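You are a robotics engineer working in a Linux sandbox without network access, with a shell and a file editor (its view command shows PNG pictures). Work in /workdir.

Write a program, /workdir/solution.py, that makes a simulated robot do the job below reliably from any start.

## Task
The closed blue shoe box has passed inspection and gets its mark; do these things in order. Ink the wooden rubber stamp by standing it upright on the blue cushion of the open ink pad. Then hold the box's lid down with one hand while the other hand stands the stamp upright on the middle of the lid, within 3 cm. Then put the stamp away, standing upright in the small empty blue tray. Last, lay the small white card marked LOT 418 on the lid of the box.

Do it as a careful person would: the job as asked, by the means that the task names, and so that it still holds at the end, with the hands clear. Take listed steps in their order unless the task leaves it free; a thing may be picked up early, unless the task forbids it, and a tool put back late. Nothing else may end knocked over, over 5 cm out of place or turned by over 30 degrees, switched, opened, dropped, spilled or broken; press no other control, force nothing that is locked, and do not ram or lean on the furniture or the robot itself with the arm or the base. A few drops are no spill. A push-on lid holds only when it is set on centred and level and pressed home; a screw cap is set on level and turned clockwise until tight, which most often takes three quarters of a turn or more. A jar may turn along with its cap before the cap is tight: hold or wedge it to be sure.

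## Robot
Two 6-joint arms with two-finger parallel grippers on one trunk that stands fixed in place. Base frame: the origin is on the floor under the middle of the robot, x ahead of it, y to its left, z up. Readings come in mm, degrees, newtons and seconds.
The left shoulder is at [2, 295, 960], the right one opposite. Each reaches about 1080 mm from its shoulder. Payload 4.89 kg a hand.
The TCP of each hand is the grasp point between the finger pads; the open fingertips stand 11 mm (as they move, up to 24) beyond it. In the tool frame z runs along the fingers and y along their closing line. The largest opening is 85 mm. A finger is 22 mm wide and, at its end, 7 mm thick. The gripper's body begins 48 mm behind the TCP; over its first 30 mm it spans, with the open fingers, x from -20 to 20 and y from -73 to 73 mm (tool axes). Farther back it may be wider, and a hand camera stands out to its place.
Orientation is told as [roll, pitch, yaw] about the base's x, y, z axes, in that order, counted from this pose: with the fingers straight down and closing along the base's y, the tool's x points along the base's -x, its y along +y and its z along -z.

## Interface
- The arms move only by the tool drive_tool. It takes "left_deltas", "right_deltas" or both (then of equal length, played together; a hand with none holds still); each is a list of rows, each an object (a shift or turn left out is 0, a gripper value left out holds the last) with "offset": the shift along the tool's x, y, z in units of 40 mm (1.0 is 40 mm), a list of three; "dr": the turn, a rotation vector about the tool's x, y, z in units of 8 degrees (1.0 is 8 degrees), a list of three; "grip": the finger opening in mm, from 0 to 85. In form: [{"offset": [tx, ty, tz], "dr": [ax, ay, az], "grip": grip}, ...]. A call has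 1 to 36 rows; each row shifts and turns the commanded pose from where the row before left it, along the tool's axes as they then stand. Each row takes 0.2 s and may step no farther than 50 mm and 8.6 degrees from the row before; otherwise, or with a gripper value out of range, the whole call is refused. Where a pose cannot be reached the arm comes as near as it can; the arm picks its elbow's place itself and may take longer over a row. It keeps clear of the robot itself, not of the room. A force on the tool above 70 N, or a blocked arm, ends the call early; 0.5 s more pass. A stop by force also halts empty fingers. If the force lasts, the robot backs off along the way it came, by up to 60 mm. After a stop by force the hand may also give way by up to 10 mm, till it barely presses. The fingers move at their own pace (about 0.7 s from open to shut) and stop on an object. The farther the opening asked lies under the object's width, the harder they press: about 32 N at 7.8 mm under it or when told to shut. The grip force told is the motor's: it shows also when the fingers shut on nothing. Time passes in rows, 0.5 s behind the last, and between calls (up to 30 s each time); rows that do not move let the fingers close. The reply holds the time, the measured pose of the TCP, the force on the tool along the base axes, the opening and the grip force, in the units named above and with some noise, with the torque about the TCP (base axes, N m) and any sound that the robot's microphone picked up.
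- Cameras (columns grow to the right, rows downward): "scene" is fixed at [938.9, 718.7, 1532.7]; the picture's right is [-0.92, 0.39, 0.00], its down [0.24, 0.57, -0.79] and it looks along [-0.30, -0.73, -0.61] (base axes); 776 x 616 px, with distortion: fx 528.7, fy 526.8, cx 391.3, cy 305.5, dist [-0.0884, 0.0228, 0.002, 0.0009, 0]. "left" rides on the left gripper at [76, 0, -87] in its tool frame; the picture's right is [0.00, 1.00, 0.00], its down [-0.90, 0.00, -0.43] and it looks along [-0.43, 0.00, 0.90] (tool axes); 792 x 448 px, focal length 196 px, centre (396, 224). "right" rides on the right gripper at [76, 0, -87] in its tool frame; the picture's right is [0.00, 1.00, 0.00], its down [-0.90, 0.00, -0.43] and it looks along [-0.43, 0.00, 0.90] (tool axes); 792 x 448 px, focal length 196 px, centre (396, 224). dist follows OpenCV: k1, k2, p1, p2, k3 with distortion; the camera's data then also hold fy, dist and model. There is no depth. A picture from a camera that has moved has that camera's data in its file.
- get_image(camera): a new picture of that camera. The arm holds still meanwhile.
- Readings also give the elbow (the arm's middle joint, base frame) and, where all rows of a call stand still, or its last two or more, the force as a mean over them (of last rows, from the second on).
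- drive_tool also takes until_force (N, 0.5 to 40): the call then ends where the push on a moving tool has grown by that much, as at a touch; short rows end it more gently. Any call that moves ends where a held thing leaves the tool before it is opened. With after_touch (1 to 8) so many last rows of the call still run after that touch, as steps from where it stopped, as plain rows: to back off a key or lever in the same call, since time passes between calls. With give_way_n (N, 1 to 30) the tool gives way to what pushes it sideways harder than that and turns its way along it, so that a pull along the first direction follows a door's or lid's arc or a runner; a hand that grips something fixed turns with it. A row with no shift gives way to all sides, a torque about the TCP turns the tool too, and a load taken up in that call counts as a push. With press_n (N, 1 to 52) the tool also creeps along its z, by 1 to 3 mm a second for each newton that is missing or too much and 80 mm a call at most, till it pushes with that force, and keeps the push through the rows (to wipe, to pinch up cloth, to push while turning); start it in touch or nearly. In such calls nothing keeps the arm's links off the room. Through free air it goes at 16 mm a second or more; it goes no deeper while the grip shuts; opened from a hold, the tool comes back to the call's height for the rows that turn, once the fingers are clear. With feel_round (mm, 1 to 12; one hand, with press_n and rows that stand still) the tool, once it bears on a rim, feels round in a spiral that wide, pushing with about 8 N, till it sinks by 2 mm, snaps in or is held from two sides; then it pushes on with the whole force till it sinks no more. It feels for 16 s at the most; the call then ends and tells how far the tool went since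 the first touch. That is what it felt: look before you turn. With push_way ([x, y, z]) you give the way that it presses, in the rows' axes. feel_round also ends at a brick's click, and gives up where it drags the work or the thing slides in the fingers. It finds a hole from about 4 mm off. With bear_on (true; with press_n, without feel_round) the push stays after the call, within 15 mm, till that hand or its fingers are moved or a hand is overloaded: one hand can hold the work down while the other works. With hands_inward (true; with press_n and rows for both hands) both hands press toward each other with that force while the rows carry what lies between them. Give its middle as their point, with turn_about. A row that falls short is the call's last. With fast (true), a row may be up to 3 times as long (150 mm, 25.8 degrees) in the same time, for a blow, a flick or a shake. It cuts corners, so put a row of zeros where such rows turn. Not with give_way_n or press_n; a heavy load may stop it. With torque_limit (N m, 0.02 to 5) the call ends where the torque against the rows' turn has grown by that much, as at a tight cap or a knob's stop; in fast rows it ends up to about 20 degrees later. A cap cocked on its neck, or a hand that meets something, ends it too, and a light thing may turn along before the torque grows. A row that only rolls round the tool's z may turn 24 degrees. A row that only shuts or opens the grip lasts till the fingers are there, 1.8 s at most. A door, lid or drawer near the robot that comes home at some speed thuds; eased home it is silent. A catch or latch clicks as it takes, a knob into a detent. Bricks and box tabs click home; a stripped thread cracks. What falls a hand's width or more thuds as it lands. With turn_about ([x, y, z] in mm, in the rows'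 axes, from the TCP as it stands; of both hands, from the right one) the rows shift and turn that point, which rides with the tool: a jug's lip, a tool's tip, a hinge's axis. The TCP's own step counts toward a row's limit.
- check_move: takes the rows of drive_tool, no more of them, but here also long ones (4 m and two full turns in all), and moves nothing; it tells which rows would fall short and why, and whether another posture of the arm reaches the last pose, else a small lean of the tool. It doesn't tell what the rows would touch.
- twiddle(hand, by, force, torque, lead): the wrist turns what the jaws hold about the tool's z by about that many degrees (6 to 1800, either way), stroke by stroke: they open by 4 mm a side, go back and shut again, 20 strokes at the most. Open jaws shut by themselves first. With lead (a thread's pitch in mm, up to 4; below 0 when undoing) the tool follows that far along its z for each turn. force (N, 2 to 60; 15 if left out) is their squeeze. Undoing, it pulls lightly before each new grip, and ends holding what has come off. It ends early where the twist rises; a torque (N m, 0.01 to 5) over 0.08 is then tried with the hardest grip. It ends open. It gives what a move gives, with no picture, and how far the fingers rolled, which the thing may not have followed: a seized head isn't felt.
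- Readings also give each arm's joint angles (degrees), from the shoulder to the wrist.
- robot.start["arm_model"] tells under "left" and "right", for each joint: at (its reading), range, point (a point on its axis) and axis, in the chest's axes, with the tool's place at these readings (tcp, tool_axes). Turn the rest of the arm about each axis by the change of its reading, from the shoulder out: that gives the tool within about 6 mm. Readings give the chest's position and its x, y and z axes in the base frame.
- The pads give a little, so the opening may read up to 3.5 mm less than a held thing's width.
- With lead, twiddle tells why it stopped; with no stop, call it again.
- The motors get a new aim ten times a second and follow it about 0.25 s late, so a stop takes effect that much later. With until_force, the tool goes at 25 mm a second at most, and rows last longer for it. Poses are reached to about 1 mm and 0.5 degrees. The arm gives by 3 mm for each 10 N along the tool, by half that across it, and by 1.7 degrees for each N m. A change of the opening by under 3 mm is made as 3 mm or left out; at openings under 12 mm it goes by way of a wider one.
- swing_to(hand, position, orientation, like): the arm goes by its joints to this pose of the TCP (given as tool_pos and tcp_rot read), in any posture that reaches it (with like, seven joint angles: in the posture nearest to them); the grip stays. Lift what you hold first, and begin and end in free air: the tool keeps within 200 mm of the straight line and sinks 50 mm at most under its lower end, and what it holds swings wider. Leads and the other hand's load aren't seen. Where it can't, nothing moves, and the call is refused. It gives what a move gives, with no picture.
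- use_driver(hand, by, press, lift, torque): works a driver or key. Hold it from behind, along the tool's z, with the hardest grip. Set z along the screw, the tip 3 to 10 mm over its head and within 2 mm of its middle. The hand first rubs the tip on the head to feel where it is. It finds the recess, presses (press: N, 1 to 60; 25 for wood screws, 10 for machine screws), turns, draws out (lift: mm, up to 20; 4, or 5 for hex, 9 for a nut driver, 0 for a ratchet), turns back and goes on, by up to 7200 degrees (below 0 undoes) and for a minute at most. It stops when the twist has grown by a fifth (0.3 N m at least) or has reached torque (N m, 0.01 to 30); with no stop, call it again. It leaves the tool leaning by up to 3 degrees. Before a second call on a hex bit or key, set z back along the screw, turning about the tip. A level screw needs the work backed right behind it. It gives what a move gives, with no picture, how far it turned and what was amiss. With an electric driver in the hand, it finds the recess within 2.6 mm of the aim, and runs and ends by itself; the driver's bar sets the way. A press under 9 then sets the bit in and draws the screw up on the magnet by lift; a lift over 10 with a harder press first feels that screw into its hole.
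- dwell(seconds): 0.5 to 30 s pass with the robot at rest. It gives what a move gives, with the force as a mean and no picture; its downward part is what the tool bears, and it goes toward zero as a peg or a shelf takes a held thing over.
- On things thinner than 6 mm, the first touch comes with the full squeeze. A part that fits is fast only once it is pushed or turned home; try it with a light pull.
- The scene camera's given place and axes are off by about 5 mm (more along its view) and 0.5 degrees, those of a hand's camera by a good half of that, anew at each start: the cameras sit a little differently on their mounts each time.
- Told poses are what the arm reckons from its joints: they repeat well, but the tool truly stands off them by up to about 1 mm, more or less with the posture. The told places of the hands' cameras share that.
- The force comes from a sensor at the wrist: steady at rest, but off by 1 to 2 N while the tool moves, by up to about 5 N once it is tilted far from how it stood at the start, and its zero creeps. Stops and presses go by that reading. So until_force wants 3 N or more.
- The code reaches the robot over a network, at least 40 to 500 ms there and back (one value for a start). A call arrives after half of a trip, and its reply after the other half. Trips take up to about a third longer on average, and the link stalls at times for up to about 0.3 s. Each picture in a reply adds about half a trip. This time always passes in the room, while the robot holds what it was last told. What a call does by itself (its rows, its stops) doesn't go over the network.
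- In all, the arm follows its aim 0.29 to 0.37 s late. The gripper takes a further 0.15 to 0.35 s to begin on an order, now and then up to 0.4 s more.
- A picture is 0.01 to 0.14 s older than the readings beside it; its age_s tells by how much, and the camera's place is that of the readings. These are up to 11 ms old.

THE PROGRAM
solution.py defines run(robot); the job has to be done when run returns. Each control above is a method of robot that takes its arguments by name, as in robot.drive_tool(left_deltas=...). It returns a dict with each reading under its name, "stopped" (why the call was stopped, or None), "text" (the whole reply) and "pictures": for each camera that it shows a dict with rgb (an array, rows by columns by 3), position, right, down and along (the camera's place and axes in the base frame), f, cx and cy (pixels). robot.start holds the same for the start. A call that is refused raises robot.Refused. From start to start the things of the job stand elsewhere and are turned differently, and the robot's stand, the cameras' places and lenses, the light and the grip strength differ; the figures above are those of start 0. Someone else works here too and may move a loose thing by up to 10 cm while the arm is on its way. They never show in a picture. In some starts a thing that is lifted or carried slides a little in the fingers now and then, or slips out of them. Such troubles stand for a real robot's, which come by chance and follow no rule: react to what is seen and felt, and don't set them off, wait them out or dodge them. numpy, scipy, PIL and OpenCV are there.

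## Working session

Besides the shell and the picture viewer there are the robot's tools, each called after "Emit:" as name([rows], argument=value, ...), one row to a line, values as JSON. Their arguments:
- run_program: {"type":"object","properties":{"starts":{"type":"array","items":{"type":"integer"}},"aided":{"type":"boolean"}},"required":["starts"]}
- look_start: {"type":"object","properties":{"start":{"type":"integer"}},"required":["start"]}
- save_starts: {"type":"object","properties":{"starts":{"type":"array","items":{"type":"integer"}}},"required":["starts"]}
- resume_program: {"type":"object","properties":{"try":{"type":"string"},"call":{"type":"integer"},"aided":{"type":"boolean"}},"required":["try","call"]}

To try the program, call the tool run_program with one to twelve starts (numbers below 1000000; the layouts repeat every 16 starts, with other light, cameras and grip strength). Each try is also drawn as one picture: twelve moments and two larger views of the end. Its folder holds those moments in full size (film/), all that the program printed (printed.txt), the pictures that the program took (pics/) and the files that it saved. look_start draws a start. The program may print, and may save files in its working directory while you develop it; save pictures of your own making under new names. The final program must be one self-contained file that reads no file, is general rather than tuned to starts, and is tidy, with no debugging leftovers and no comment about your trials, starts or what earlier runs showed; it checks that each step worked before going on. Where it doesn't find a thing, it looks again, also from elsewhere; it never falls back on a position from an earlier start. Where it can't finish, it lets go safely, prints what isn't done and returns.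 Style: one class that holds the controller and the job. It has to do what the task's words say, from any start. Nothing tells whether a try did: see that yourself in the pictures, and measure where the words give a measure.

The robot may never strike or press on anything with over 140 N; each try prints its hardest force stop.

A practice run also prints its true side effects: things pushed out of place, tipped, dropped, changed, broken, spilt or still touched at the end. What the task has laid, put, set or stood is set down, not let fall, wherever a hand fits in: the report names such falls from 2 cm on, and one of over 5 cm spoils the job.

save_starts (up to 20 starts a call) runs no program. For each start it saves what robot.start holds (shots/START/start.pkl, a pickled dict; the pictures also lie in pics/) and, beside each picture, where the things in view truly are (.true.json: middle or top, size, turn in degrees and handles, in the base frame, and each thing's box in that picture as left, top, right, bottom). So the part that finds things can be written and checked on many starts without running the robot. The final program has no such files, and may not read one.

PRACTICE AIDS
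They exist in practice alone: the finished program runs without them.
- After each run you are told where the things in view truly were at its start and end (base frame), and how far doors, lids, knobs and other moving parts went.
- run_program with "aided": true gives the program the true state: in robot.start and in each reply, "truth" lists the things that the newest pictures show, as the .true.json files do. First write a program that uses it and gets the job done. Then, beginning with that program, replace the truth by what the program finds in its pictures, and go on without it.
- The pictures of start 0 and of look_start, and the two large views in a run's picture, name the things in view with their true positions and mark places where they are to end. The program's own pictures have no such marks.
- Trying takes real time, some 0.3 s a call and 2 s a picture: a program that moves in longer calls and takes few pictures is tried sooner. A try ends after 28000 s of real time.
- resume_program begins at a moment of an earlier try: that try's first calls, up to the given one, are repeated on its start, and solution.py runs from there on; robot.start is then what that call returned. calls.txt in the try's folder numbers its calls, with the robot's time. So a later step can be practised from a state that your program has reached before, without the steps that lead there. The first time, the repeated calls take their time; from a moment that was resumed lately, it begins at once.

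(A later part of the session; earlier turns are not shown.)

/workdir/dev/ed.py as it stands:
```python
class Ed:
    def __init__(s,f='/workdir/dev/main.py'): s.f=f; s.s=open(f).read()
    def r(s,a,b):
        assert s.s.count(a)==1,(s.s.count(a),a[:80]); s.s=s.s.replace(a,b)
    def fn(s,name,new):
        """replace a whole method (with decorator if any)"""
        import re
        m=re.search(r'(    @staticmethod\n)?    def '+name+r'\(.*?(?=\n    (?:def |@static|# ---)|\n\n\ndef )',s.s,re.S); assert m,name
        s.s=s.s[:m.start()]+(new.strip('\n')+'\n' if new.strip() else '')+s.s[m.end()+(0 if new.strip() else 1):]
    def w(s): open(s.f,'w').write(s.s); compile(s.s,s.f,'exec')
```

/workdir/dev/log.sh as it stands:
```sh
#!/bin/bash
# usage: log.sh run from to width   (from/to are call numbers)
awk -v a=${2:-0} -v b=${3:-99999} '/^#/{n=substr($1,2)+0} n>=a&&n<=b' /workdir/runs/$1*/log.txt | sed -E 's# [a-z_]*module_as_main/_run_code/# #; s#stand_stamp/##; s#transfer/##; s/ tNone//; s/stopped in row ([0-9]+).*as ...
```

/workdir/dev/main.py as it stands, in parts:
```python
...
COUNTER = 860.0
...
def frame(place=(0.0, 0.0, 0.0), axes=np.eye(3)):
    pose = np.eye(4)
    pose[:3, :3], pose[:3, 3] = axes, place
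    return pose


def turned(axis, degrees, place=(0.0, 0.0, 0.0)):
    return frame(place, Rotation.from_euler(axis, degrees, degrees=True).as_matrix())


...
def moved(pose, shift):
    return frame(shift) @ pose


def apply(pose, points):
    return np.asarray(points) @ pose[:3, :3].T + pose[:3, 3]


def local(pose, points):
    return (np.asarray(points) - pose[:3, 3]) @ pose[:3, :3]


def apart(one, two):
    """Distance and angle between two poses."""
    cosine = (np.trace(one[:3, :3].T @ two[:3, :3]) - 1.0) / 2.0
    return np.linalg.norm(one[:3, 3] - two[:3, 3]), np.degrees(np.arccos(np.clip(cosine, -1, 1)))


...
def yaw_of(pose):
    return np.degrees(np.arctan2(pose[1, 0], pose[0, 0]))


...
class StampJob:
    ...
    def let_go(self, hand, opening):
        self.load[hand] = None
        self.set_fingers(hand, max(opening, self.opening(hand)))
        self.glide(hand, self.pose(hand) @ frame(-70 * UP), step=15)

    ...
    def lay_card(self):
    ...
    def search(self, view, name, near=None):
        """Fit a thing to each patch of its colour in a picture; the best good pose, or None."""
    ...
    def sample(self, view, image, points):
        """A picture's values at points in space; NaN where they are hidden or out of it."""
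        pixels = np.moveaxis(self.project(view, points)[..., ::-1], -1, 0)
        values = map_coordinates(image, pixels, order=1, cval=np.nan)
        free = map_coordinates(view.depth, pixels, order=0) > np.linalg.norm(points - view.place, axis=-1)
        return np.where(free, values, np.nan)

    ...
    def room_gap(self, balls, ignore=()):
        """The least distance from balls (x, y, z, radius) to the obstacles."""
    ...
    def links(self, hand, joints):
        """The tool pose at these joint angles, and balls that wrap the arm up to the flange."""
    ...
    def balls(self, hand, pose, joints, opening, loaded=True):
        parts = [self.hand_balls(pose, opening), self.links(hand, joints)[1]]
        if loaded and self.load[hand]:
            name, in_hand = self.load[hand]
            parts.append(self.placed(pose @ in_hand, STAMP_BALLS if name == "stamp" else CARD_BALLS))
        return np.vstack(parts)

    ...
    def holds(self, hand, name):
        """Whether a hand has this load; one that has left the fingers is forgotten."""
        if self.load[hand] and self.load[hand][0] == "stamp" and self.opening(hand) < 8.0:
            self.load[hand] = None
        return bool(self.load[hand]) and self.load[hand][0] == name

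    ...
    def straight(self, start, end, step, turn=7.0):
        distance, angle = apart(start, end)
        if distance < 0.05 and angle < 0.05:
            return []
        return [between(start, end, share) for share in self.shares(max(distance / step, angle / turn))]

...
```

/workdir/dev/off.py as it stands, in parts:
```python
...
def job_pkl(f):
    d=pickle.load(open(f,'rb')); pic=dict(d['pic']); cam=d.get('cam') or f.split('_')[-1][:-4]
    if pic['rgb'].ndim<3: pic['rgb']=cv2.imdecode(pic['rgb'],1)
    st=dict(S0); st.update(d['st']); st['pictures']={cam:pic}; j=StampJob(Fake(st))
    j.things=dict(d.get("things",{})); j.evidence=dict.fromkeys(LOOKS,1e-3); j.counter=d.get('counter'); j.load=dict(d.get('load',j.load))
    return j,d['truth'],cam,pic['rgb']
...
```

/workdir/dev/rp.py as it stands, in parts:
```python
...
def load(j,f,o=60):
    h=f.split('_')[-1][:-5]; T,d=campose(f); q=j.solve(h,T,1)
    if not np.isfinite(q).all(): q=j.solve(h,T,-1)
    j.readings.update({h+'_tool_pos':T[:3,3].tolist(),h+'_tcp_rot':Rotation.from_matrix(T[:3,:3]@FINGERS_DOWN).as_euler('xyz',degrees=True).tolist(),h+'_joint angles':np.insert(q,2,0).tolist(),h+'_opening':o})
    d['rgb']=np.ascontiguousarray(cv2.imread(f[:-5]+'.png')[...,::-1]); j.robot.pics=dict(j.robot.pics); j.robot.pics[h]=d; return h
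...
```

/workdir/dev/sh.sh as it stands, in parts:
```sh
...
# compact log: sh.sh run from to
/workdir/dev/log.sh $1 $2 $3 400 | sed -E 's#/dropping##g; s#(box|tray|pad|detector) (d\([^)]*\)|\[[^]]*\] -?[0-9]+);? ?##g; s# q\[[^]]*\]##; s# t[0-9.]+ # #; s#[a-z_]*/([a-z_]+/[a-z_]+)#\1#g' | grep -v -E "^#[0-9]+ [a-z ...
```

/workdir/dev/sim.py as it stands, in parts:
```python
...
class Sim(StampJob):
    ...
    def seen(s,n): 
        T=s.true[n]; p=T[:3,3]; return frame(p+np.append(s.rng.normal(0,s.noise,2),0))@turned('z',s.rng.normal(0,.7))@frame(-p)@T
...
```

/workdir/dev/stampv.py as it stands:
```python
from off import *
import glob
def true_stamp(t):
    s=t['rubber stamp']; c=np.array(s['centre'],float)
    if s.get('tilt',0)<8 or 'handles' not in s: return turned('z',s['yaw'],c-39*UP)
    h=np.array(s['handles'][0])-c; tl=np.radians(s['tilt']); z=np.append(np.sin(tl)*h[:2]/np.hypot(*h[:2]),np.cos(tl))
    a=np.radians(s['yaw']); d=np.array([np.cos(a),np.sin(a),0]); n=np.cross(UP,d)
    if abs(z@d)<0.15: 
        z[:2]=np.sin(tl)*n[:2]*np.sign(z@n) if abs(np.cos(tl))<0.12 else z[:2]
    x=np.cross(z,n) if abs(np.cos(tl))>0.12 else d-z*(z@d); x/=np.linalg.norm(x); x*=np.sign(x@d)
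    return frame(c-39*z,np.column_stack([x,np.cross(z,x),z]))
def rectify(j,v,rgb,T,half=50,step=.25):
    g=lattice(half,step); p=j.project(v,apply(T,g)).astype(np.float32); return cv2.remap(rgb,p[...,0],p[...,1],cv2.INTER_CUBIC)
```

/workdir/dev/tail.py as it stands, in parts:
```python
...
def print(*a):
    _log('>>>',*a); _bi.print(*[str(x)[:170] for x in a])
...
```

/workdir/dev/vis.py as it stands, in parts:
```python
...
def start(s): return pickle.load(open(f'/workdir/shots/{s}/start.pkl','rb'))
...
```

```bash
cd /workdir/dev; cat > e6.py <<'EOF'
from ed import Ed
e=Ed()
e.fn('find_edge','''
    def find_edge(self, view, near=None):
        """The counter's front edge: the long step from the dark floor or front to the light top.

        With near, a place along the known edge, only the stretch round it is measured anew.
        """
        if near is None:
            base, half, gap = frame((650, 0, COUNTER)), 450, 5.0
            depths, yaws = np.arange(-200, 200.0), np.arange(-10, 10.1, 0.5)
        else:
            base, half, gap = moved(self.counter, near * self.counter[:3, 1]), 200, 3.0
            depths, yaws = np.arange(-14, 14, 0.5), [0]
        grid = np.array(list(product(depths, np.linspace(-half, half, 61), [0.0]))).reshape(len(depths), -1, 3)
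        best = 0.2, None
        for yaw in yaws:
            line = base @ turned("z", yaw)
            inner, outer = (self.sample(view, view.light, apply(moved(line, sign * gap * line[:3, 0]), grid))
                            for sign in (1, -1))
            steps = np.clip(inner - outer, 0, 1.5)
            scores = np.nansum(steps, axis=1) / np.maximum(np.isfinite(steps).sum(axis=1), 20)
            if scores.max() > best[0]:
                close = np.abs(depths - depths[scores.argmax()]) < 2 * gap
                peak = np.maximum(scores - 0.75 * scores.max(), 0) * close
                best = scores.max(), line @ frame((peak @ depths / peak.sum(), -(near or 0.0), 0))
        return best[1]
''')
e.r('''    def let_go(self, hand, opening):
''','''    def let_go(self, hand, opening):
        """Open the fingers and back out along them."""
''')
e.r('''    def lay_card(self):
''','''    def lay_card(self):
        """Slide the card over the counter's edge, take it by its faces and lay it on the lid."""
''')
e.r('''    def straight(self, start, end, step, turn=7.0):
''','''    def straight(self, start, end, step, turn=7.0):
        """The poses along a straight path, at most a step and a turn apart."""
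''')
e.r('''    def balls(self, hand, pose, joints, opening, loaded=True):
''','''    def balls(self, hand, pose, joints, opening, loaded=True):
        """Balls that wrap a whole arm, with what it holds."""
''')
e.w()
EOF
python e6.py; awk 'length>120' main.py; ./py sim.py 0 7 | cut -c1-100; cp main.py main_024.py; cat main.py tail.py stress.py > ../solution.py
```

```text
OK   0 90c 845r gap51 7s l:s@14 l:s@130 r:s@3 r:c@130 0 
OK   7 100c 895r gap53 13s l:s@14 r:s@130 l:s@3 r:c@130 3 putting the stamp away: the stamp is not w
```

Emit:
run_program(starts=[74,75,76,77,78,79,80,81], aided=true)

```text
start 74: the program ran to its end; ended at 676 s after 314 calls; force stops 0; side effects: none; picture: runs/024_start74/film.png
truly, at the start (base frame, mm): rubber stamp middle [753.0, 262.0, 899.0], turned 0.0 degrees; ink pad top [970.0, 127.0, 874.0], turned 65.0 degrees; box lid middle [875.0, -250.0, 972.0], turned -101.0 degrees; sachet tray top [1024.0, 409.0, 863.0], turned -68.0 degrees; inspection card middle [787.0, 33.0, 860.0], turned 100.0 degrees
truly, at the end (base frame, mm): rubber stamp middle [1026.0, 413.0, 903.0], turned 79.0 degrees; ink pad top [971.0, 125.0, 874.0], turned 64.0 degrees; box lid middle [875.0, -251.0, 972.0], turned -101.0 degrees; sachet tray top [1024.0, 410.0, 863.0], turned -69.0 degrees; inspection card middle [787.0, 33.0, 860.0], turned 100.0 degrees; sachet tray middle [1024.0, 410.0, 875.0], turned 21.0 degrees; test card middle [1170.0, 570.0, 862.0], turned -80.0 degrees; ink pad middle [939.0, 141.0, 868.0], turned 64.0 degrees
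truly, parts that move: spray bottle trigger turns from 0 (shut) to 20 (open) degrees: -0 at the start, -0 to -0 on the way, -0 at the end; detector switch turns from 0 (shut) to 90 (open) degrees: 0 at the start, 0 to 0 on the way, 0 at the end; second packing bench drawer slides from 0 (shut) to 495 (open) mm: 0 at the start, 0 to 0 on the way, 0 at the end
tray: TEST DROP left at [752.0, 266.0, 907.0]
pad: TEST DROP left at [946.0, 204.0, 926.0]
box: TEST DROP left at [899.0, -134.0, 1015.0]
tray: TEST DROP left at [916.0, -61.0, 1014.0]
pad: TEST DROP left at [985.0, 319.0, 914.0]
tray: TEST DROP left at [975.0, 133.0, 907.0]
all recovered
truth: ['ink pad 252mm tilt0', 'sachet tray 4mm tilt0', 'ink pad 252mm tilt0', 'ink pad 3mm tilt0', 'box lid 4mm tilt0', 'ink pad 253mm tilt0', 'sachet tray 4mm tilt0', 'ink pad

start 75: the program ran to its end; ended at 788 s after 358 calls; force stops 0; side effects: none; picture: runs/024_start75/film.png
truly, at the start (base frame, mm): rubber stamp middle [683.0, 109.0, 899.0], turned 0.0 degrees; ink pad top [864.0, 29.0, 874.0], turned -51.0 degrees; box lid middle [746.0, -195.0, 972.0], turned -168.0 degrees; sachet tray top [888.0, 266.0, 863.0], turned -59.0 degrees; inspection card middle [652.0, 193.0, 860.0], turned -102.0 degrees; shoe box middle [746.0, -195.0, 923.0], turned -168.0 degrees
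truly, at the end (base frame, mm): rubber stamp middle [888.0, 266.0, 903.0], turned -84.0 degrees; ink pad top [866.0, 31.0, 874.0], turned -51.0 degrees; box lid middle [746.0, -196.0, 972.0], turned -168.0 degrees; inspection card middle [652.0, 193.0, 860.0], turned -102.0 degrees; sachet tray middle [888.0, 266.0, 875.0], turned 31.0 degrees; ink pad middle [894.0, 53.0, 868.0], turned -51.0 degrees; test card middle [1120.0, 520.0, 862.0], turned -80.0 degrees; shoe box middle [746.0, -196.0, 923.0], turned -168.0 degrees
truly, parts that move: spray bottle trigger turns from 0 (shut) to 20 (open) degrees: -0 at the start, -0 to -0 on the way, -0 at the end; top packing bench drawer slides from 0 (shut) to 495 (open) mm: 0 at the start, 0 to 0 on the way, 0 at the end; left bench cupboard door turns from 0 (shut) to 108 (open) degrees: 0 at the start, 0 to 0 on the way, 0 at the end
tray: TEST DROP left at [825.0, 217.0, 908.0]
pad: TEST DROP left at [870.0, 93.0, 906.0]
box: TEST DROP left at [819.0, -58.0, 1015.0]
tray: TEST DROP left at [766.0, -122.0, 1014.0]
pad: TEST DROP left at [879.0, 238.0, 910.0]
tray: TEST DROP left at [872.0, 92.0, 907.0]
all recovered
truth: ['ink pad 156mm tilt108', 'ink pad 196mm tilt0', 'sachet tray 3mm tilt0', 'ink pad 203mm tilt0', 'ink pad 1mm tilt0', 'ink pad 157mm tilt0', 'box lid 6mm tilt0', 'sachet

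start 76: the program ran to its end; ended at 655 s after 313 calls; force stops 0; side effects: none; picture: runs/024_start76/film.png
truly, at the start (base frame, mm): rubber stamp middle [721.0, 125.0, 899.0], turned 0.0 degrees; ink pad top [856.0, 0.0, 874.0], turned -112.0 degrees; box lid middle [772.0, -341.0, 972.0], turned -160.0 degrees; sachet tray top [655.0, 309.0, 863.0], turned -28.0 degrees; inspection card middle [677.0, -23.0, 860.0], turned 70.0 degrees
truly, at the end (base frame, mm): rubber stamp middle [654.0, 312.0, 903.0], turned -77.0 degrees; ink pad top [861.0, -2.0, 874.0], turned -111.0 degrees; box lid middle [772.0, -341.0, 972.0], turned -160.0 degrees; sachet tray top [654.0, 306.0, 863.0], turned -30.0 degrees; inspection card middle [677.0, -23.0, 860.0], turned 70.0 degrees; sachet tray middle [654.0, 306.0, 875.0], turned 60.0 degrees; ink pad middle [894.0, -15.0, 868.0], turned -111.0 degrees; shoe box middle [772.0, -341.0, 923.0], turned -160.0 degrees
truly, parts that move: spray bottle trigger turns from 0 (shut) to 20 (open) degrees: -0 at the start, -0 to -0 on the way, -0 at the end; detector switch turns from 0 (shut) to 90 (open) degrees: 0 at the start, 0 to 0 on the way, 0 at the end; left bench cupboard door turns from 0 (shut) to 108 (open) degrees: 0 at the start, 0 to 0 on the way, 0 at the end
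tray: TEST DROP left at [704.0, 170.0, 907.0]
pad: TEST DROP left at [782.0, 12.0, 926.0]
box: TEST DROP right at [780.0, -313.0, 1014.0]
tray: TEST DROP right at [665.0, 237.0, 908.0]
pad: TEST DROP left at [680.0, 240.0, 911.0]
tray: TEST DROP left at [776.0, 201.0, 920.0]
all recovered
truth: ['sachet tray 7mm tilt0', 'ink pad 194mm tilt89', 'ink pad 194mm tilt0', 'ink pad 1mm tilt0', 'box lid 1mm tilt0', 'sachet tray 189mm tilt0', 'sachet tray 4mm tilt0', 'sa

start 77: the program ran to its end; ended at 661 s after 304 calls; force stops 0; side effects: none; picture: runs/024_start77/film.png
truly, at the start (base frame, mm): rubber stamp middle [866.0, 168.0, 899.0], turned 0.0 degrees; ink pad top [925.0, 77.0, 874.0], turned -97.0 degrees; box lid middle [790.0, -232.0, 972.0], turned -118.0 degrees; sachet tray top [894.0, 316.0, 863.0], turned 114.0 degrees; inspection card middle [677.0, 103.0, 860.0], turned 88.0 degrees
truly, at the end (base frame, mm): rubber stamp middle [898.0, 319.0, 903.0], turned 105.0 degrees; ink pad top [926.0, 77.0, 874.0], turned -98.0 degrees; box lid middle [790.0, -232.0, 972.0], turned -118.0 degrees; sachet tray top [894.0, 316.0, 863.0], turned 114.0 degrees; inspection card middle [677.0, 103.0, 860.0], turned 88.0 degrees; sachet tray middle [894.0, 316.0, 875.0], turned -156.0 degrees; ink pad middle [962.0, 72.0, 868.0], turned -98.0 degrees; test card middle [1170.0, 520.0, 862.0], turned -80.0 degrees; shoe box middle [790.0, -232.0, 923.0], turned -118.0 degrees
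truly, parts that move: spray bottle trigger turns from 0 (shut) to 20 (open) degrees: -0 at the start, -0 to -0 on the way, -0 at the end
tray: TEST DROP left at [865.0, 168.0, 900.0]
pad: TEST DROP left at [882.0, 218.0, 916.0]
box: TEST DROP left at [900.0, 8.0, 898.0]
tray: TEST DROP left at [834.0, -5.0, 907.0]
pad: TEST DROP left at [882.0, 215.0, 917.0]
pad: the stamp is not where it was seen
tray: TEST DROP left at [926.0, 211.0, 905.0]
all recovered
truth: ['sachet tray 7mm tilt0', 'ink pad 141mm tilt0', 'ink pad 4mm tilt0', 'sachet tray 195mm tilt89', 'ink pad 137mm tilt0', 'box lid 1mm tilt0', 'sachet tray 6mm tilt0', 'in

start 78: the program ran to its end; ended at 813 s after 396 calls; force stops 0; side effects: none; picture: runs/024_start78/film.png
truly, at the start (base frame, mm): rubber stamp middle [782.0, 62.0, 899.0], turned 0.0 degrees; ink pad top [929.0, 52.0, 874.0], turned -113.0 degrees; box lid middle [758.0, -236.0, 972.0], turned 47.0 degrees; sachet tray top [976.0, 341.0, 863.0], turned -69.0 degrees; inspection card middle [675.0, 144.0, 860.0], turned 116.0 degrees
truly, at the end (base frame, mm): rubber stamp middle [968.0, 344.0, 903.0], turned 142.0 degrees; ink pad top [929.0, 53.0, 874.0], turned -113.0 degrees; box lid middle [758.0, -236.0, 972.0], turned 47.0 degrees; sachet tray top [966.0, 343.0, 863.0], turned -70.0 degrees; inspection card middle [675.0, 144.0, 860.0], turned 116.0 degrees; sachet tray middle [966.0, 343.0, 875.0], turned 20.0 degrees; test card middle [1170.0, 520.0, 862.0], turned -80.0 degrees; top packing bench drawer middle [906.0, 550.0, 738.0], slid to 0.0 (shut 0.0, open 495.0); ink pad middle [962.0, 39.0, 868.0], turned -113.0 degrees; second packing bench drawer middle [906.0, 550.0,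 592.0], slid to 0.0 (shut 0.0, open 495.0); shoe box middle [758.0, -236.0, 923.0], turned 47.0 degrees
truly, parts that move: spray bottle trigger turns from 0 (shut) to 20 (open) degrees: -0 at the start, -0 to -0 on the way, -0 at the end; detector switch turns from 0 (shut) to 90 (open) degrees: 0 at the start, 0 to 0 on the way, 0 at the end; top packing bench drawer slides from 0 (shut) to 495 (open) mm: 0 at the start, 0 to 0 on the way, 0 at the end; second packing bench drawer slides from 0 (shut) to 495 (open) mm: 0 at the start, 0 to 0 on the way, 0 at the end
tray: TEST DROP left at [970.0, 332.0, 907.0]
pad: TEST DROP left at [945.0, 270.0, 913.0]
box: TEST DROP left at [783.0, -189.0, 1015.0]
tray: TEST DROP left at [836.0, -10.0, 961.0]
pad: TEST DROP left at [953.0, 279.0, 913.0]
pad: the stamp is out of reach
solution.py:424: UserWarning: Gimbal lock detected. Setting third angle to zero since it is not possible to uniquely determine all angles.
  hand, tool, shift = self.plan_nudge()
pad: no room for the fingers at the knob
tray: TEST DROP left at [954.0, 244.0, 908.0]
all recovered
truth: ['sachet tray 3mm tilt0', 'ink pad 223mm tilt0', 'ink pad 4mm tilt0', 'box lid 4mm tilt0', 'ink pad 224mm tilt89', 'ink pad 221mm tilt0', 'sachet tray 3mm tilt0', 'ink pa

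start 79: the program ran to its end; ended at 547 s after 290 calls; force stops 0; side effects: none; picture: runs/024_start79/film.png
truly, at the start (base frame, mm): rubber stamp middle [753.0, 117.0, 899.0], turned 0.0 degrees; ink pad top [922.0, 85.0, 874.0], turned 24.0 degrees; box lid middle [779.0, -200.0, 972.0], turned -88.0 degrees; sachet tray top [791.0, 346.0, 863.0], turned -79.0 degrees; inspection card middle [720.0, 50.0, 860.0], turned 0.0 degrees
truly, at the end (base frame, mm): rubber stamp middle [789.0, 353.0, 903.0], turned 101.0 degrees; ink pad top [922.0, 85.0, 874.0], turned 24.0 degrees; box lid middle [779.0, -200.0, 972.0], turned -88.0 degrees; sachet tray top [790.0, 350.0, 863.0], turned -77.0 degrees; inspection card middle [720.0, 50.0, 860.0], turned 0.0 degrees; sachet tray middle [790.0, 350.0, 875.0], turned 13.0 degrees; ink pad middle [907.0, 117.0, 868.0], turned 24.0 degrees; shoe box middle [779.0, -200.0, 923.0], turned -88.0 degrees
truly, parts that move: spray bottle trigger turns from 0 (shut) to 20 (open) degrees: -0 at the start, -0 to -0 on the way, -0 at the end; top packing bench drawer slides from 0 (shut) to 495 (open) mm: 0 at the start, 0 to 0 on the way, 0 at the end; detector switch turns from 0 (shut) to 90 (open) degrees: 0 at the start, 0 to 0 on the way, 0 at the end
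tray: TEST DROP left at [767.0, 198.0, 907.0]
pad: TEST DROP left at [832.0, 174.0, 919.0]
box: TEST DROP left at [816.0, -114.0, 1014.0]
tray: TEST DROP left at [793.0, 339.0, 907.0]
pad: TEST DROP left at [890.0, 159.0, 927.0]
pad: stopped in row 7 (left hand): the held thing left the tool; the commanded pose is now the measured one
tray: TEST DROP left at [899.0, 195.0, 908.0]
all recovered
truth: ['sachet tray 4mm tilt0', 'sachet tray 137mm tilt0', 'ink pad 4mm tilt0', 'box lid 4mm tilt0', 'sachet tray 4mm tilt0', 'sachet tray 150mm tilt0', 'ink pad 3mm tilt0', 's

start 80: the program ran to its end; ended at 773 s after 379 calls; force stops 0; side effects: stamp is still touched; pressed on bench top with the arm or base; picture: runs/024_start80/film.png
truly, at the start (base frame, mm): rubber stamp middle [894.0, 282.0, 899.0], turned 0.0 degrees; ink pad top [962.0, 57.0, 874.0], turned 36.0 degrees; box lid middle [755.0, -243.0, 972.0], turned 98.0 degrees; sachet tray top [709.0, 269.0, 863.0], turned -161.0 degrees; inspection card middle [702.0, -4.0, 860.0], turned -93.0 degrees; sachet tray middle [709.0, 269.0, 875.0], turned -71.0 degrees
truly, at the end (base frame, mm): rubber stamp middle [836.0, 1.0, 941.0], turned -76.0 degrees; ink pad top [962.0, 57.0, 874.0], turned 36.0 degrees; box lid middle [755.0, -243.0, 972.0], turned 98.0 degrees; sachet tray top [712.0, 272.0, 863.0], turned -160.0 degrees; inspection card middle [702.0, -4.0, 860.0], turned -93.0 degrees; ink pad middle [941.0, 86.0, 868.0], turned 36.0 degrees; shoe box middle [755.0, -243.0, 923.0], turned 98.0 degrees; sachet tray middle [712.0, 272.0, 875.0], turned -70.0 degrees; sponge middle [1070.0, -170.0, 876.0]; spray bottle middle [1190.0, -140.0, 995.0], turned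 -90.0 degrees; spray bottle trigger middle [1190.0, -103.0, 1085.0], turned to -0.0 degrees (shut 0.0, open 20.0); nail brush middle [1090.0, -320.0, 877.0], turned -100.0 degrees
truly, parts that move: spray bottle trigger turns from 0 (shut) to 20 (open) degrees: -0 at the start, -0 to -0 on the way, -0 at the end; top packing bench drawer slides from 0 (shut) to 495 (open) mm: 0 at the start, 0 to 0 on the way, 0 at the end; second packing bench drawer slides from 0 (shut) to 495 (open) mm: 0 at the start, 0 to 0 on the way, 0 at the end; detector switch turns from 0 (shut) to 90 (open) degrees: 0 at the start, 0 to 0 on the way, 0 at the end
tray: TEST DROP left at [738.0, 270.0, 907.0]
pad: TEST DROP left at [865.0, 84.0, 925.0]
box: TEST DROP left at [828.0, -135.0, 1014.0]
tray: TEST DROP right at [712.0, 263.0, 908.0]
pad: TEST DROP left at [877.0, 75.0, 927.0]
tray: TEST DROP left at [757.0, 252.0, 914.0]
tray: stopped in row 9 (left hand): the arm was blocked (forearm on something outside); the commanded pose is now the measured one
tray: stopped in row 8 (left hand): the arm was blocked (forearm on something outside); the commanded pose is now the measured one
tray: stopped in row 9 (left hand): the arm was blocked (forearm on something outside); the commanded pose is now the measured one
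tray: stopped in row 9 (left hand): the arm was blocked (forearm on something outside); the commanded pose is now the measured one
tray: stopped in row 9 (left hand): the arm was blocked (forearm on something outside); the commanded pose is now the measured one
tray: stopped in row 9 (left hand): the arm was blocked (forearm on something outside); the commanded pose is now the measured one
tray: stopped in row 9 (left hand): the arm was blocked (forearm on something outside); the commanded pose is now the measured one
tray: stopped in row 9 (left hand): the arm was blocked (forearm on something outside); the commanded pose is now the measured one
tray: stopped in row 8 (left hand): the arm was blocked (forearm on something outside); the commanded pose is now the measured one
tray: stopped in row 9 (left hand): the arm was blocked (forearm on something outside); the commanded pose is now the measured one
tray: stopped in row 9 (left hand): the arm was blocked (forearm on something outside); the commanded pose is now the measured one
FAILED 5 tray
truth: ['sachet tray 166mm tilt89', 'ink pad 137mm tilt0', 'sachet tray 1mm tilt0', 'sachet tray 166mm tilt89', 'ink pad 137mm tilt0', 'ink pad 2mm tilt0', 'box lid 1mm tilt0',

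start 81: the program ran to its end; ended at 720 s after 336 calls; force stops 0; side effects: none; picture: runs/024_start81/film.png
truly, at the start (base frame, mm): rubber stamp middle [814.0, 200.0, 899.0], turned 0.0 degrees; ink pad top [945.0, 52.0, 874.0], turned -41.0 degrees; box lid middle [777.0, -208.0, 972.0], turned 172.0 degrees; sachet tray top [953.0, 357.0, 863.0], turned 135.0 degrees; inspection card middle [676.0, 143.0, 860.0], turned -20.0 degrees
truly, at the end (base frame, mm): rubber stamp middle [956.0, 359.0, 903.0], turned 167.0 degrees; ink pad top [945.0, 52.0, 874.0], turned -41.0 degrees; box lid middle [776.0, -213.0, 972.0], turned 172.0 degrees; sachet tray top [956.0, 357.0, 863.0], turned 135.0 degrees; inspection card middle [676.0, 143.0, 860.0], turned -20.0 degrees; sachet tray middle [956.0, 357.0, 875.0], turned -135.0 degrees; ink pad middle [969.0, 79.0, 868.0], turned -41.0 degrees; test card middle [1170.0, 570.0, 862.0], turned -80.0 degrees; shoe box middle [776.0, -213.0, 923.0], turned 172.0 degrees
truly, parts that move: spray bottle trigger turns from 0 (shut) to 20 (open) degrees: -0 at the start, -0 to -0 on the way, -0 at the end; top packing bench drawer slides from 0 (shut) to 495 (open) mm: 0 at the start, 0 to 0 on the way, 0 at the end
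tray: TEST DROP left at [860.0, 254.0, 908.0]
tray: stopped in row 6 (left hand): the held thing left the tool; the commanded pose is now the measured one
pad: TEST DROP left at [908.0, 168.0, 921.0]
box: TEST DROP left at [841.0, -113.0, 1014.0]
tray: TEST DROP left at [824.0, -62.0, 994.0]
pad: TEST DROP left at [905.0, 153.0, 924.0]
pad: the stamp is not where it was seen
tray: TEST DROP left at [947.0, 75.0, 907.0]
all recovered
truth: ['box lid 208mm tilt0', 'sachet tray 4mm tilt0', 'box lid 210mm tilt0', 'ink pad 1mm tilt0', 'box lid 4mm tilt0', 'box lid 214mm tilt0', 'sachet tray 4mm tilt0', 'box lid
```

```bash
cd /workdir/dev; cp main.py ../solution.py
```

```text
(no output)
```

```bash
cd /workdir/dev; n=$(awk '/^#/{n=substr($1,2)+0} /arm was blocked/{print n; exit}' ../runs/024_start80/log.txt); echo $n; ./log.sh 024_start80 $((n-14)) $((n+8)) 420 | sed -E 's#(box|tray|pad|detector) (d\([^)]*\)|\[[^]]*\] -?[0-9]+);? ?##g; s#/dropping##g' | cut -c1-260; grep -l "blocked" ../runs/*/printed.txt; cat kin.py | head -60
```

```text
339
#325 t673.2 b/survey/look_closer/viewpoints  l 8r p[609.9,289,1004.6] F[-0.4,2,0.4] o0.0 q[-4,1,123,153,81,163] 
#326 job/survey/look_closer left 
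     look 0.5s stamp d(0,-1,1deg) true[695,267,880] tilt89 up0.0
     plan_transfer 3.6s ('left','counter',[20,160,0])
#327 t681.2 job/park/travel  r 14r p[499,-299.3,1209.7] F[0.8,-0.6,0.4] o0.0 q[-2,-18,102,104,90,128] 
#328 t683.0 job/pick_stamp/travel/set_fingers  l 2r p[610,289,1004.5] F[0,1.6,0.7] o45.9 q[-4,1,123,153,81,163] 
#329 t689.6 job/pick_stamp/travel  l 29r p[645.3,258.6,956.5] F[-0.3,1.3,0.1] o45.9 q[6,14,110,142,99,25] 
#330 job/pick_stamp/confirm_stamp/see_stamp left 
     look 0.1s stamp d(8,4,-1deg) true[695,267,880] tilt89 up0.0
#331 t691.4 job/pick_stamp/glide  l 4r p[662.6,267.9,928.9] F[-0.7,0.8,-0.2] o45.9 q[5,18,109,146,98,24] 
#332 t695.0 job/pick_stamp/feel  l 14r p[675.3,272.8,892.2] F[-0.2,1.6,-0.5] o45.9 q[4,23,110,150,98,23] 
#333 job/pick_stamp/confirm_stamp/see_stamp left 
     look 0.1s stamp d(13,6,-0deg) true[695,267,880] tilt89 up0.0
#334 t696.8 job/pick_stamp/set_fingers  l 2r p[675.2,272.8,892.4] F[0,1.4,0.4] o30.3 q[4,23,110,150,98,23] 
#335 t699.0 job/pick_stamp/glide  l 7r p[675.2,273,936] F[-0.6,0.9,-0.6] o30.3 q[4,19,107,144,98,23] 
#336 t707.0 /carry_stamp/lower_stamp/travel  l 36r p[823,1.6,954.4] F[-1.5,3.5,0.6] o30.3 q[28,56,76,202,121,-140] 
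#337 t708.0 /carry_stamp/lower_stamp/travel  l 1r p[822.4,0.6,955.1] F[-1.5,3.3,-0.1] o30.3 q[28,56,76,202,121,-140] 
#338 t709.1 mp/lower_stamp/touch_down/glide  l 2r p[823,1.5,951.1] F[-1.2,3.7,0.2] o30.3 q[28,56,77,202,121,-140] 
#339 t711.5 amp/lower_stamp/touch_down/feel  l 20r p[821.9,1.1,950.3] F[-0.5,3.6,-0.6] o30.3 q[28,57,76,203,121,-140] stopped in row 9 (left hand): the arm was blocked (forearm on something outside); the commanded pose is now the measured one
>>> tray: stopped in row 9 (left hand): the arm was blocked (forearm on something outside); the commanded pose is now the measured one
#340 t712.5 /carry_stamp/lower_stamp/travel  l 1r p[824.2,1.1,951.7] F[-1.5,3.4,-0.2] o30.3 q[28,56,76,201,121,-140] 
#341 t713.5 /carry_stamp/lower_stamp/travel  l 1r p[822.7,1.3,956] F[-1.4,3.2,-0.3] o30.3 q[28,56,77,201,121,-140] 
#342 t714.6 mp/lower_stamp/touch_down/glide  l 2r p[822.6,1.1,950.7] F[-1.3,3.3,0] o30.3 q[28,56,77,203,121,-140] 
#343 t717.6 amp/lower_stamp/touch_down/feel  l 20r p[822.6,1.5,962.2] F[-1.3,3.8,-0.2] o30.3 q[28,56,77,203,121,-140] stopped in row 8 (left hand): the arm was blocked (forearm on something outside); the commanded pose is now the measured one
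>>> tray: stopped in row 8 (left hand): the arm was blocked (forearm on something outside); the commanded pose is now the measured one
#344 t718.9 /carry_stamp/lower_stamp/travel  l 2r p[823,0.5,955.1] F[-1.5,3.1,0.5] o30.3 q[28,56,76,201,121,-140] 
#345 t719.8 /carry_stamp/lower_stamp/travel  l 1r p[822.1,1.7,954.7] F[-1.5,3.1,0.4] o30.3 q[28,56,77,202,121,-140] 
#346 t721.0 mp/lower_stamp/touch_down/glide  l 2r p[822.8,0.9,951.8] F[-1.6,3.8,0.5] o30.3 q[28,56,77,202,121,-140] 
#347 t723.3 amp/lower_stamp/touch_down/feel  l 20r p[822.7,1.3,950.7] F[-1,3.2,-0.7] o30.3 q[28,57,76,203,121,-140] stopped in row 9 (left hand): the arm was blocked (forearm on something outside); the commanded pose is now the measured one
>>> tray: stopped in row 9 (left hand): the arm was blocked (forearm on something outside); the commanded pose is now the measured one
../runs/024_start80/printed.txt
import numpy as np, pickle, json
from scipy.spatial.transform import Rotation as Rot
Z=np.array([0,0,1.]); M=np.array([1,-1,1.])
B=np.array([60,420,960.]); A2,A3,D4,D5,D6=425.,392.,134.,100.,242.
LO=np.array([-170,-95,2,-66,-170,-175.]); HI=np.array([170,112,164,273,170,175.])
def ik(hand,p,R,flip=1):
    p=np.array(p,float)
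    if hand=='right': p=p*M; R=R*M[:,None]*M[None,:]
    z=R[:,2]; W=p-D6*z-B; d=np.hypot(W[0],W[1])
    if d<=D4: return None
    h=np.arctan2(W[1],W[0])+np.arcsin(D4/d)
    f=np.array([np.cos(h),np.sin(h),0]); n=np.array([-np.sin(h),np.cos(h),0])
    q5=flip*np.arccos(np.clip(-z@n,-1,1)); t=(z+np.cos(q5)*n)/np.sin(q5)
    ph=np.arctan2(t@f,-t[2]); a=np.cos(ph)*f+np.sin(ph)*Z
    J=W-D5*a; r,hh=J@f,J[2]
    c=(r*r+hh*hh-A2**2-A3**2)/(2*A2*A3)
    if abs(c)>1: return None
    q3=np.arccos(c); q2=np.arctan2(r,hh)-np.arctan2(A3*np.sin(q3),A2+A3*c)
    q4=(np.degrees(ph+q2+q3)+76)%360-76
    q6=np.arctan2(R[:,0]@np.cross(z,a),-R[:,0]@a)
    return np.array([-np.degrees(h),np.degrees(q2),np.degrees(q3),q4,np.degrees(q5),np.degrees(q6)])
def lean(heading,pitch,top=True):
    h,p=np.radians([heading,pitch])
    z=np.array([np.sin(p)*np.cos(h),np.sin(p)*np.sin(h),-np.cos(p)])
    x=np.array([np.cos(p)*np.cos(h),np.cos(p)*np.sin(h),np.sin(p)])*(1 if top else -1)
    return np.column_stack([x,np.cross(z,x),z])
def truth(s):
    T={}
    for c in ['scene','left','right']:
        for t in json.load(open(f'/workdir/shots/{s}/pics/000_{c}.true.json'))['things']: T.setdefault(t['name'],t)
    return T
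if __name__=='__main__':
    print(ik('left',[365.3,131,1269.9],np.diag([-1,1,-1.])),ik('right',[365.9,-128.2,1276.9],np.diag([-1,1,-1.])))
    for s in range(16):
        T=truth(s); out=[]
        pts={'S':np.array(T['rubber stamp']['handles'][0]),'P':np.array(T['ink pad']['top'])+[0,0,61],'L':np.array(T['box lid']['centre'])+[0,0,79],'T':np.array(T['sachet tray']['top'])+[0,0,61]}
        for hand in ['left','right']:
            for k,p in pts.items():
                best=None
                for pit in range(0,75,2):
                    for hd in range(-90,91,5):
                        q=ik(hand,p,lean(hd,pit))
                        if q is not None and q[2]>15 and abs(q[5])<172: best=pit;break
                    if best is not None: break
                out.append(f'{hand[0]}{k}:{best}')
        print(s,*out)
```

View /workdir/runs/024_start80/film.png

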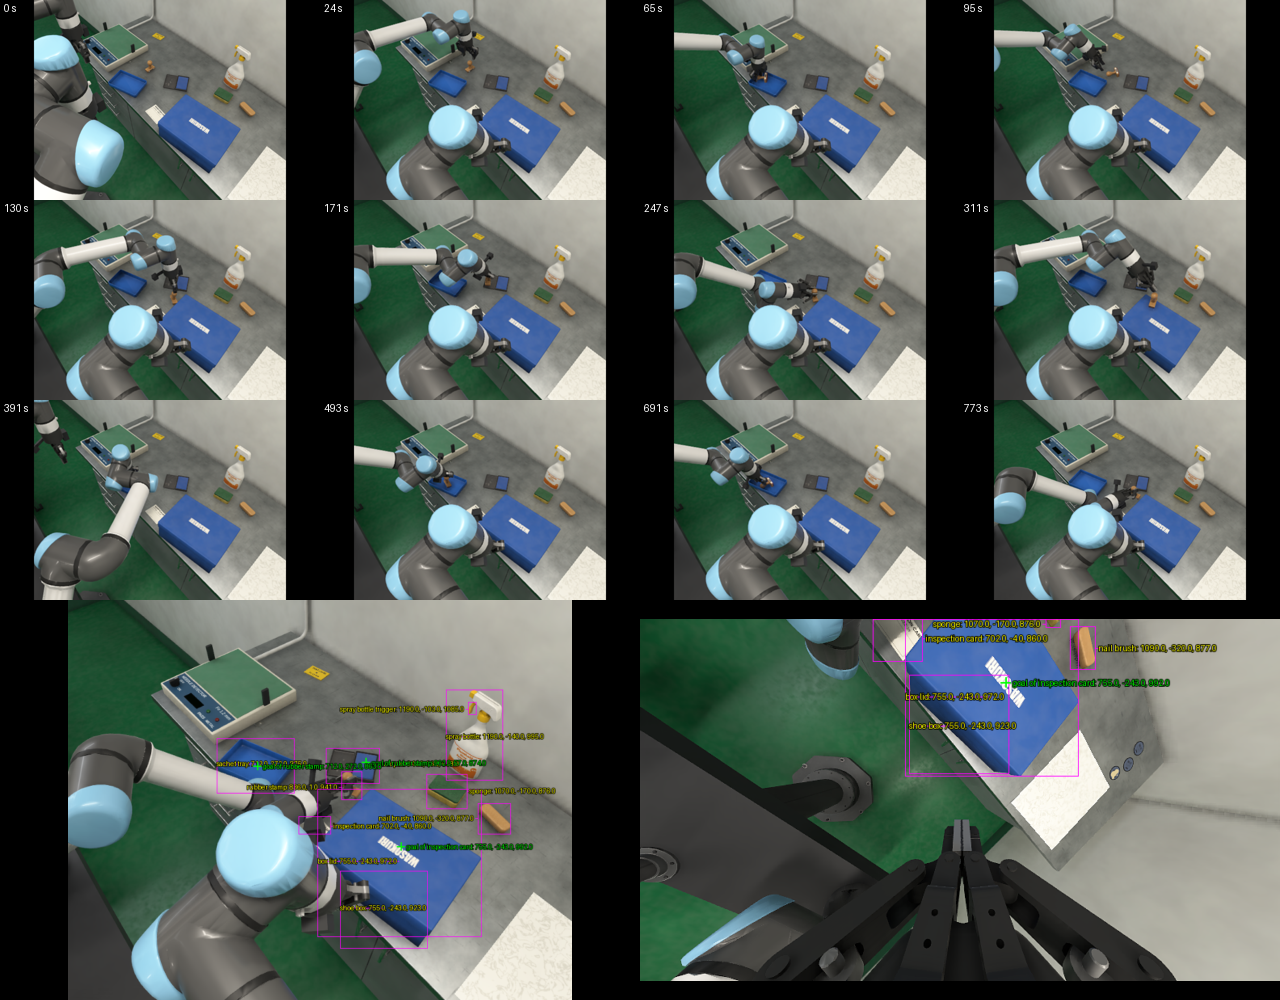

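```bash
cd /workdir/dev; cat > t14.py <<'EOF'
from stampv import *
import re
np.set_printoptions(suppress=True,precision=1,linewidth=200)
j,t,cam,rgb=job_pkl('../runs/024_start80/c333_left.pkl')
print('counter',j.counter[:3,3],yaw_of(j.counter)); print(j.base,j.shoulder_offset,j.wrist_offset,j.wrist_length)
for q in ([28,57,76,203,121,-140],[28,56,76,202,121,-140]):
    T,B=j.links('left',np.array(q,float)); print('tcp',T[:3,3])
    for i,b in enumerate(B):
        g=j.room_gap(b[None],('stamp',))
        if g<60: print(i,b,round(g),local(j.counter,b[:3]))
# the least model gap of links to the counter in all runs that were not blocked
rows=[]
for f in sorted(glob.glob('../runs/0[12]*/log.txt')):
    pk=sorted(glob.glob(f[:-7]+'c*.pkl'))
    if not pk: continue
    d=pickle.load(open(pk[-1],'rb')); 
    if d.get('counter') is None: continue
    j.counter=d['counter']; j.things={}
    for l in open(f):
        m=re.search(r'^(#\d+) .* ([lr]) \d+r p.* q(\[[^]]*\])(.*)',l)
        if m:
            h='left' if m[2]=='l' else 'right'; B=j.links(h,np.array(eval(m[3]),float))[1]
            g=[j.room_gap(b[None],('detector','back')) for b in B[10:]] if B[10:,2].min()<980 else [99]
            if min(g)<45: rows.append((round(min(g)),int(np.argmin(g))+10,f.split('/')[2],m[1],h,m[3],'BLOCKED' if 'blocked' in m[4] else ''))
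rows.sort(); seen=set()
for r in rows:
    if (r[2],r[1],r[6]) not in seen: seen.add((r[2],r[1],r[6])); print(*r)
EOF
./py t14.py | head -70; sed -n 1,3p ../runs/024_start80/printed.txt | cut -c1-100; python - <<'EOF'
import pickle
m=pickle.load(open('/workdir/shots/0/start.pkl','rb'))['arm_model']['left']
for k,v in m.items(): print(k,v)
EOF
```

```text
counter [627.1   0.  860. ] 0.0
[ 59.9 420.1 960. ] 138.02231 133.96867 100.03051058178765
tcp [825.7   2.4 947.3]
17 [592.8 128.8 957.6  44. ] 59 [-34.3 128.8  97.6]
18 [624.4 112.  924.2  44. ] 20 [ -2.7 112.   64.2]
19 [638.  137.6 924.2  43. ] 18 [ 10.9 137.6  64.2]
20 [613.6  91.7 924.2  43. ] 23 [-13.5  91.7  64.2]
21 [589.2  45.8 924.2  43. ] 32 [-37.9  45.8  64.2]
22 [564.8  -0.1 924.2  43. ] 46 [-62.3  -0.1  64.2]
23 [557.3   3.9 900.7  43. ] 38 [-69.8   3.9  40.7]
24 [569.9  -2.8 939.9  43. ] 55 [-57.3  -2.8  79.9]
26 [ 595.   -16.2 1018.2   43. ] 58 [-32.1 -16.2 158.2]
28 [ 602.2  -15.6 1016.    43. ] 56 [-24.9 -15.6 156. ]
29 [ 633.1  -13.1 1006.5   43. ] 51 [  6.  -13.1 146.5]
tcp [826.1   2.1 958.5]
18 [624.9 111.8 935.4  44. ] 31 [ -2.2 111.8  75.4]
19 [638.5 137.4 935.4  43. ] 25 [ 11.4 137.4  75.4]
20 [614.1  91.5 935.4  43. ] 34 [-13.   91.5  75.4]
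21 [589.7  45.6 935.4  43. ] 41 [-37.4  45.6  75.4]
22 [565.3  -0.3 935.4  43. ] 55 [-61.8  -0.3  75.4]
23 [557.7   3.7 911.9  43. ] 44 [-69.4   3.7  51.9]
28 [ 602.6  -15.8 1027.2   43. ] 59 [-24.5 -15.8 167.2]
29 [ 633.6  -13.3 1017.7   43. ] 54 [  6.5 -13.3 157.7]
20 18 024_start80 #339 left [28, 57, 76, 203, 121, -140] BLOCKED
25 19 015_start54 #168 right [45, 59, 79, 212, 120, 33] 
27 18 024_start80 #338 left [28, 56, 77, 202, 121, -140] 
30 23 015_start56 #214 left [14, 48, 90, 193, 58, -1] 
33 23 024_start80 #218 left [10, 50, 85, 193, 57, 11] 
44 23 016_start61 #69 left [10, 47, 94, 203, 64, 139] 
tray: TEST DROP left at [738.0, 270.0, 907.0]
pad: TEST DROP left at [865.0, 84.0, 925.0]
box: TEST DROP left at [828.0, -135.0, 1014.0]
at [24.9, -9.51, 0.0, 79.67, 70.16, 90.08, 24.86]
range [[-170.0, 170.0], [-95.0, 112.0], [0.0, 0.0], [2.0, 164.0], [-66.0, 273.0], [-170.0, 170.0], [-175.0, 175.0]]
point [[60.0, 420.0, 0.0], [1.9, 294.8, 0.0], [1.9, 294.8, 0.0], [-6.6, 443.2, 419.2], [327.8, 288.0, 552.2], [274.3, 172.8, 552.2], [365.1, 130.8, 452.2]]
axis [[0.0, 0.0, -1.0], [0.4211, 0.907, 0.0], [0.0, 0.0, 0.0], [0.4211, 0.907, 0.0], [-0.4211, -0.907, 0.0], [0.907, -0.4211, 0.0001], [-0.0007, -0.0012, 1.0]]
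slides [False, False, False, False, False, False, False]
tcp [365.2, 131.0, 310.2]
tool_axes [[-1.0, 0.0007, -0.0007], [0.0007, 1.0, 0.0012], [0.0007, 0.0012, -1.0]]
```

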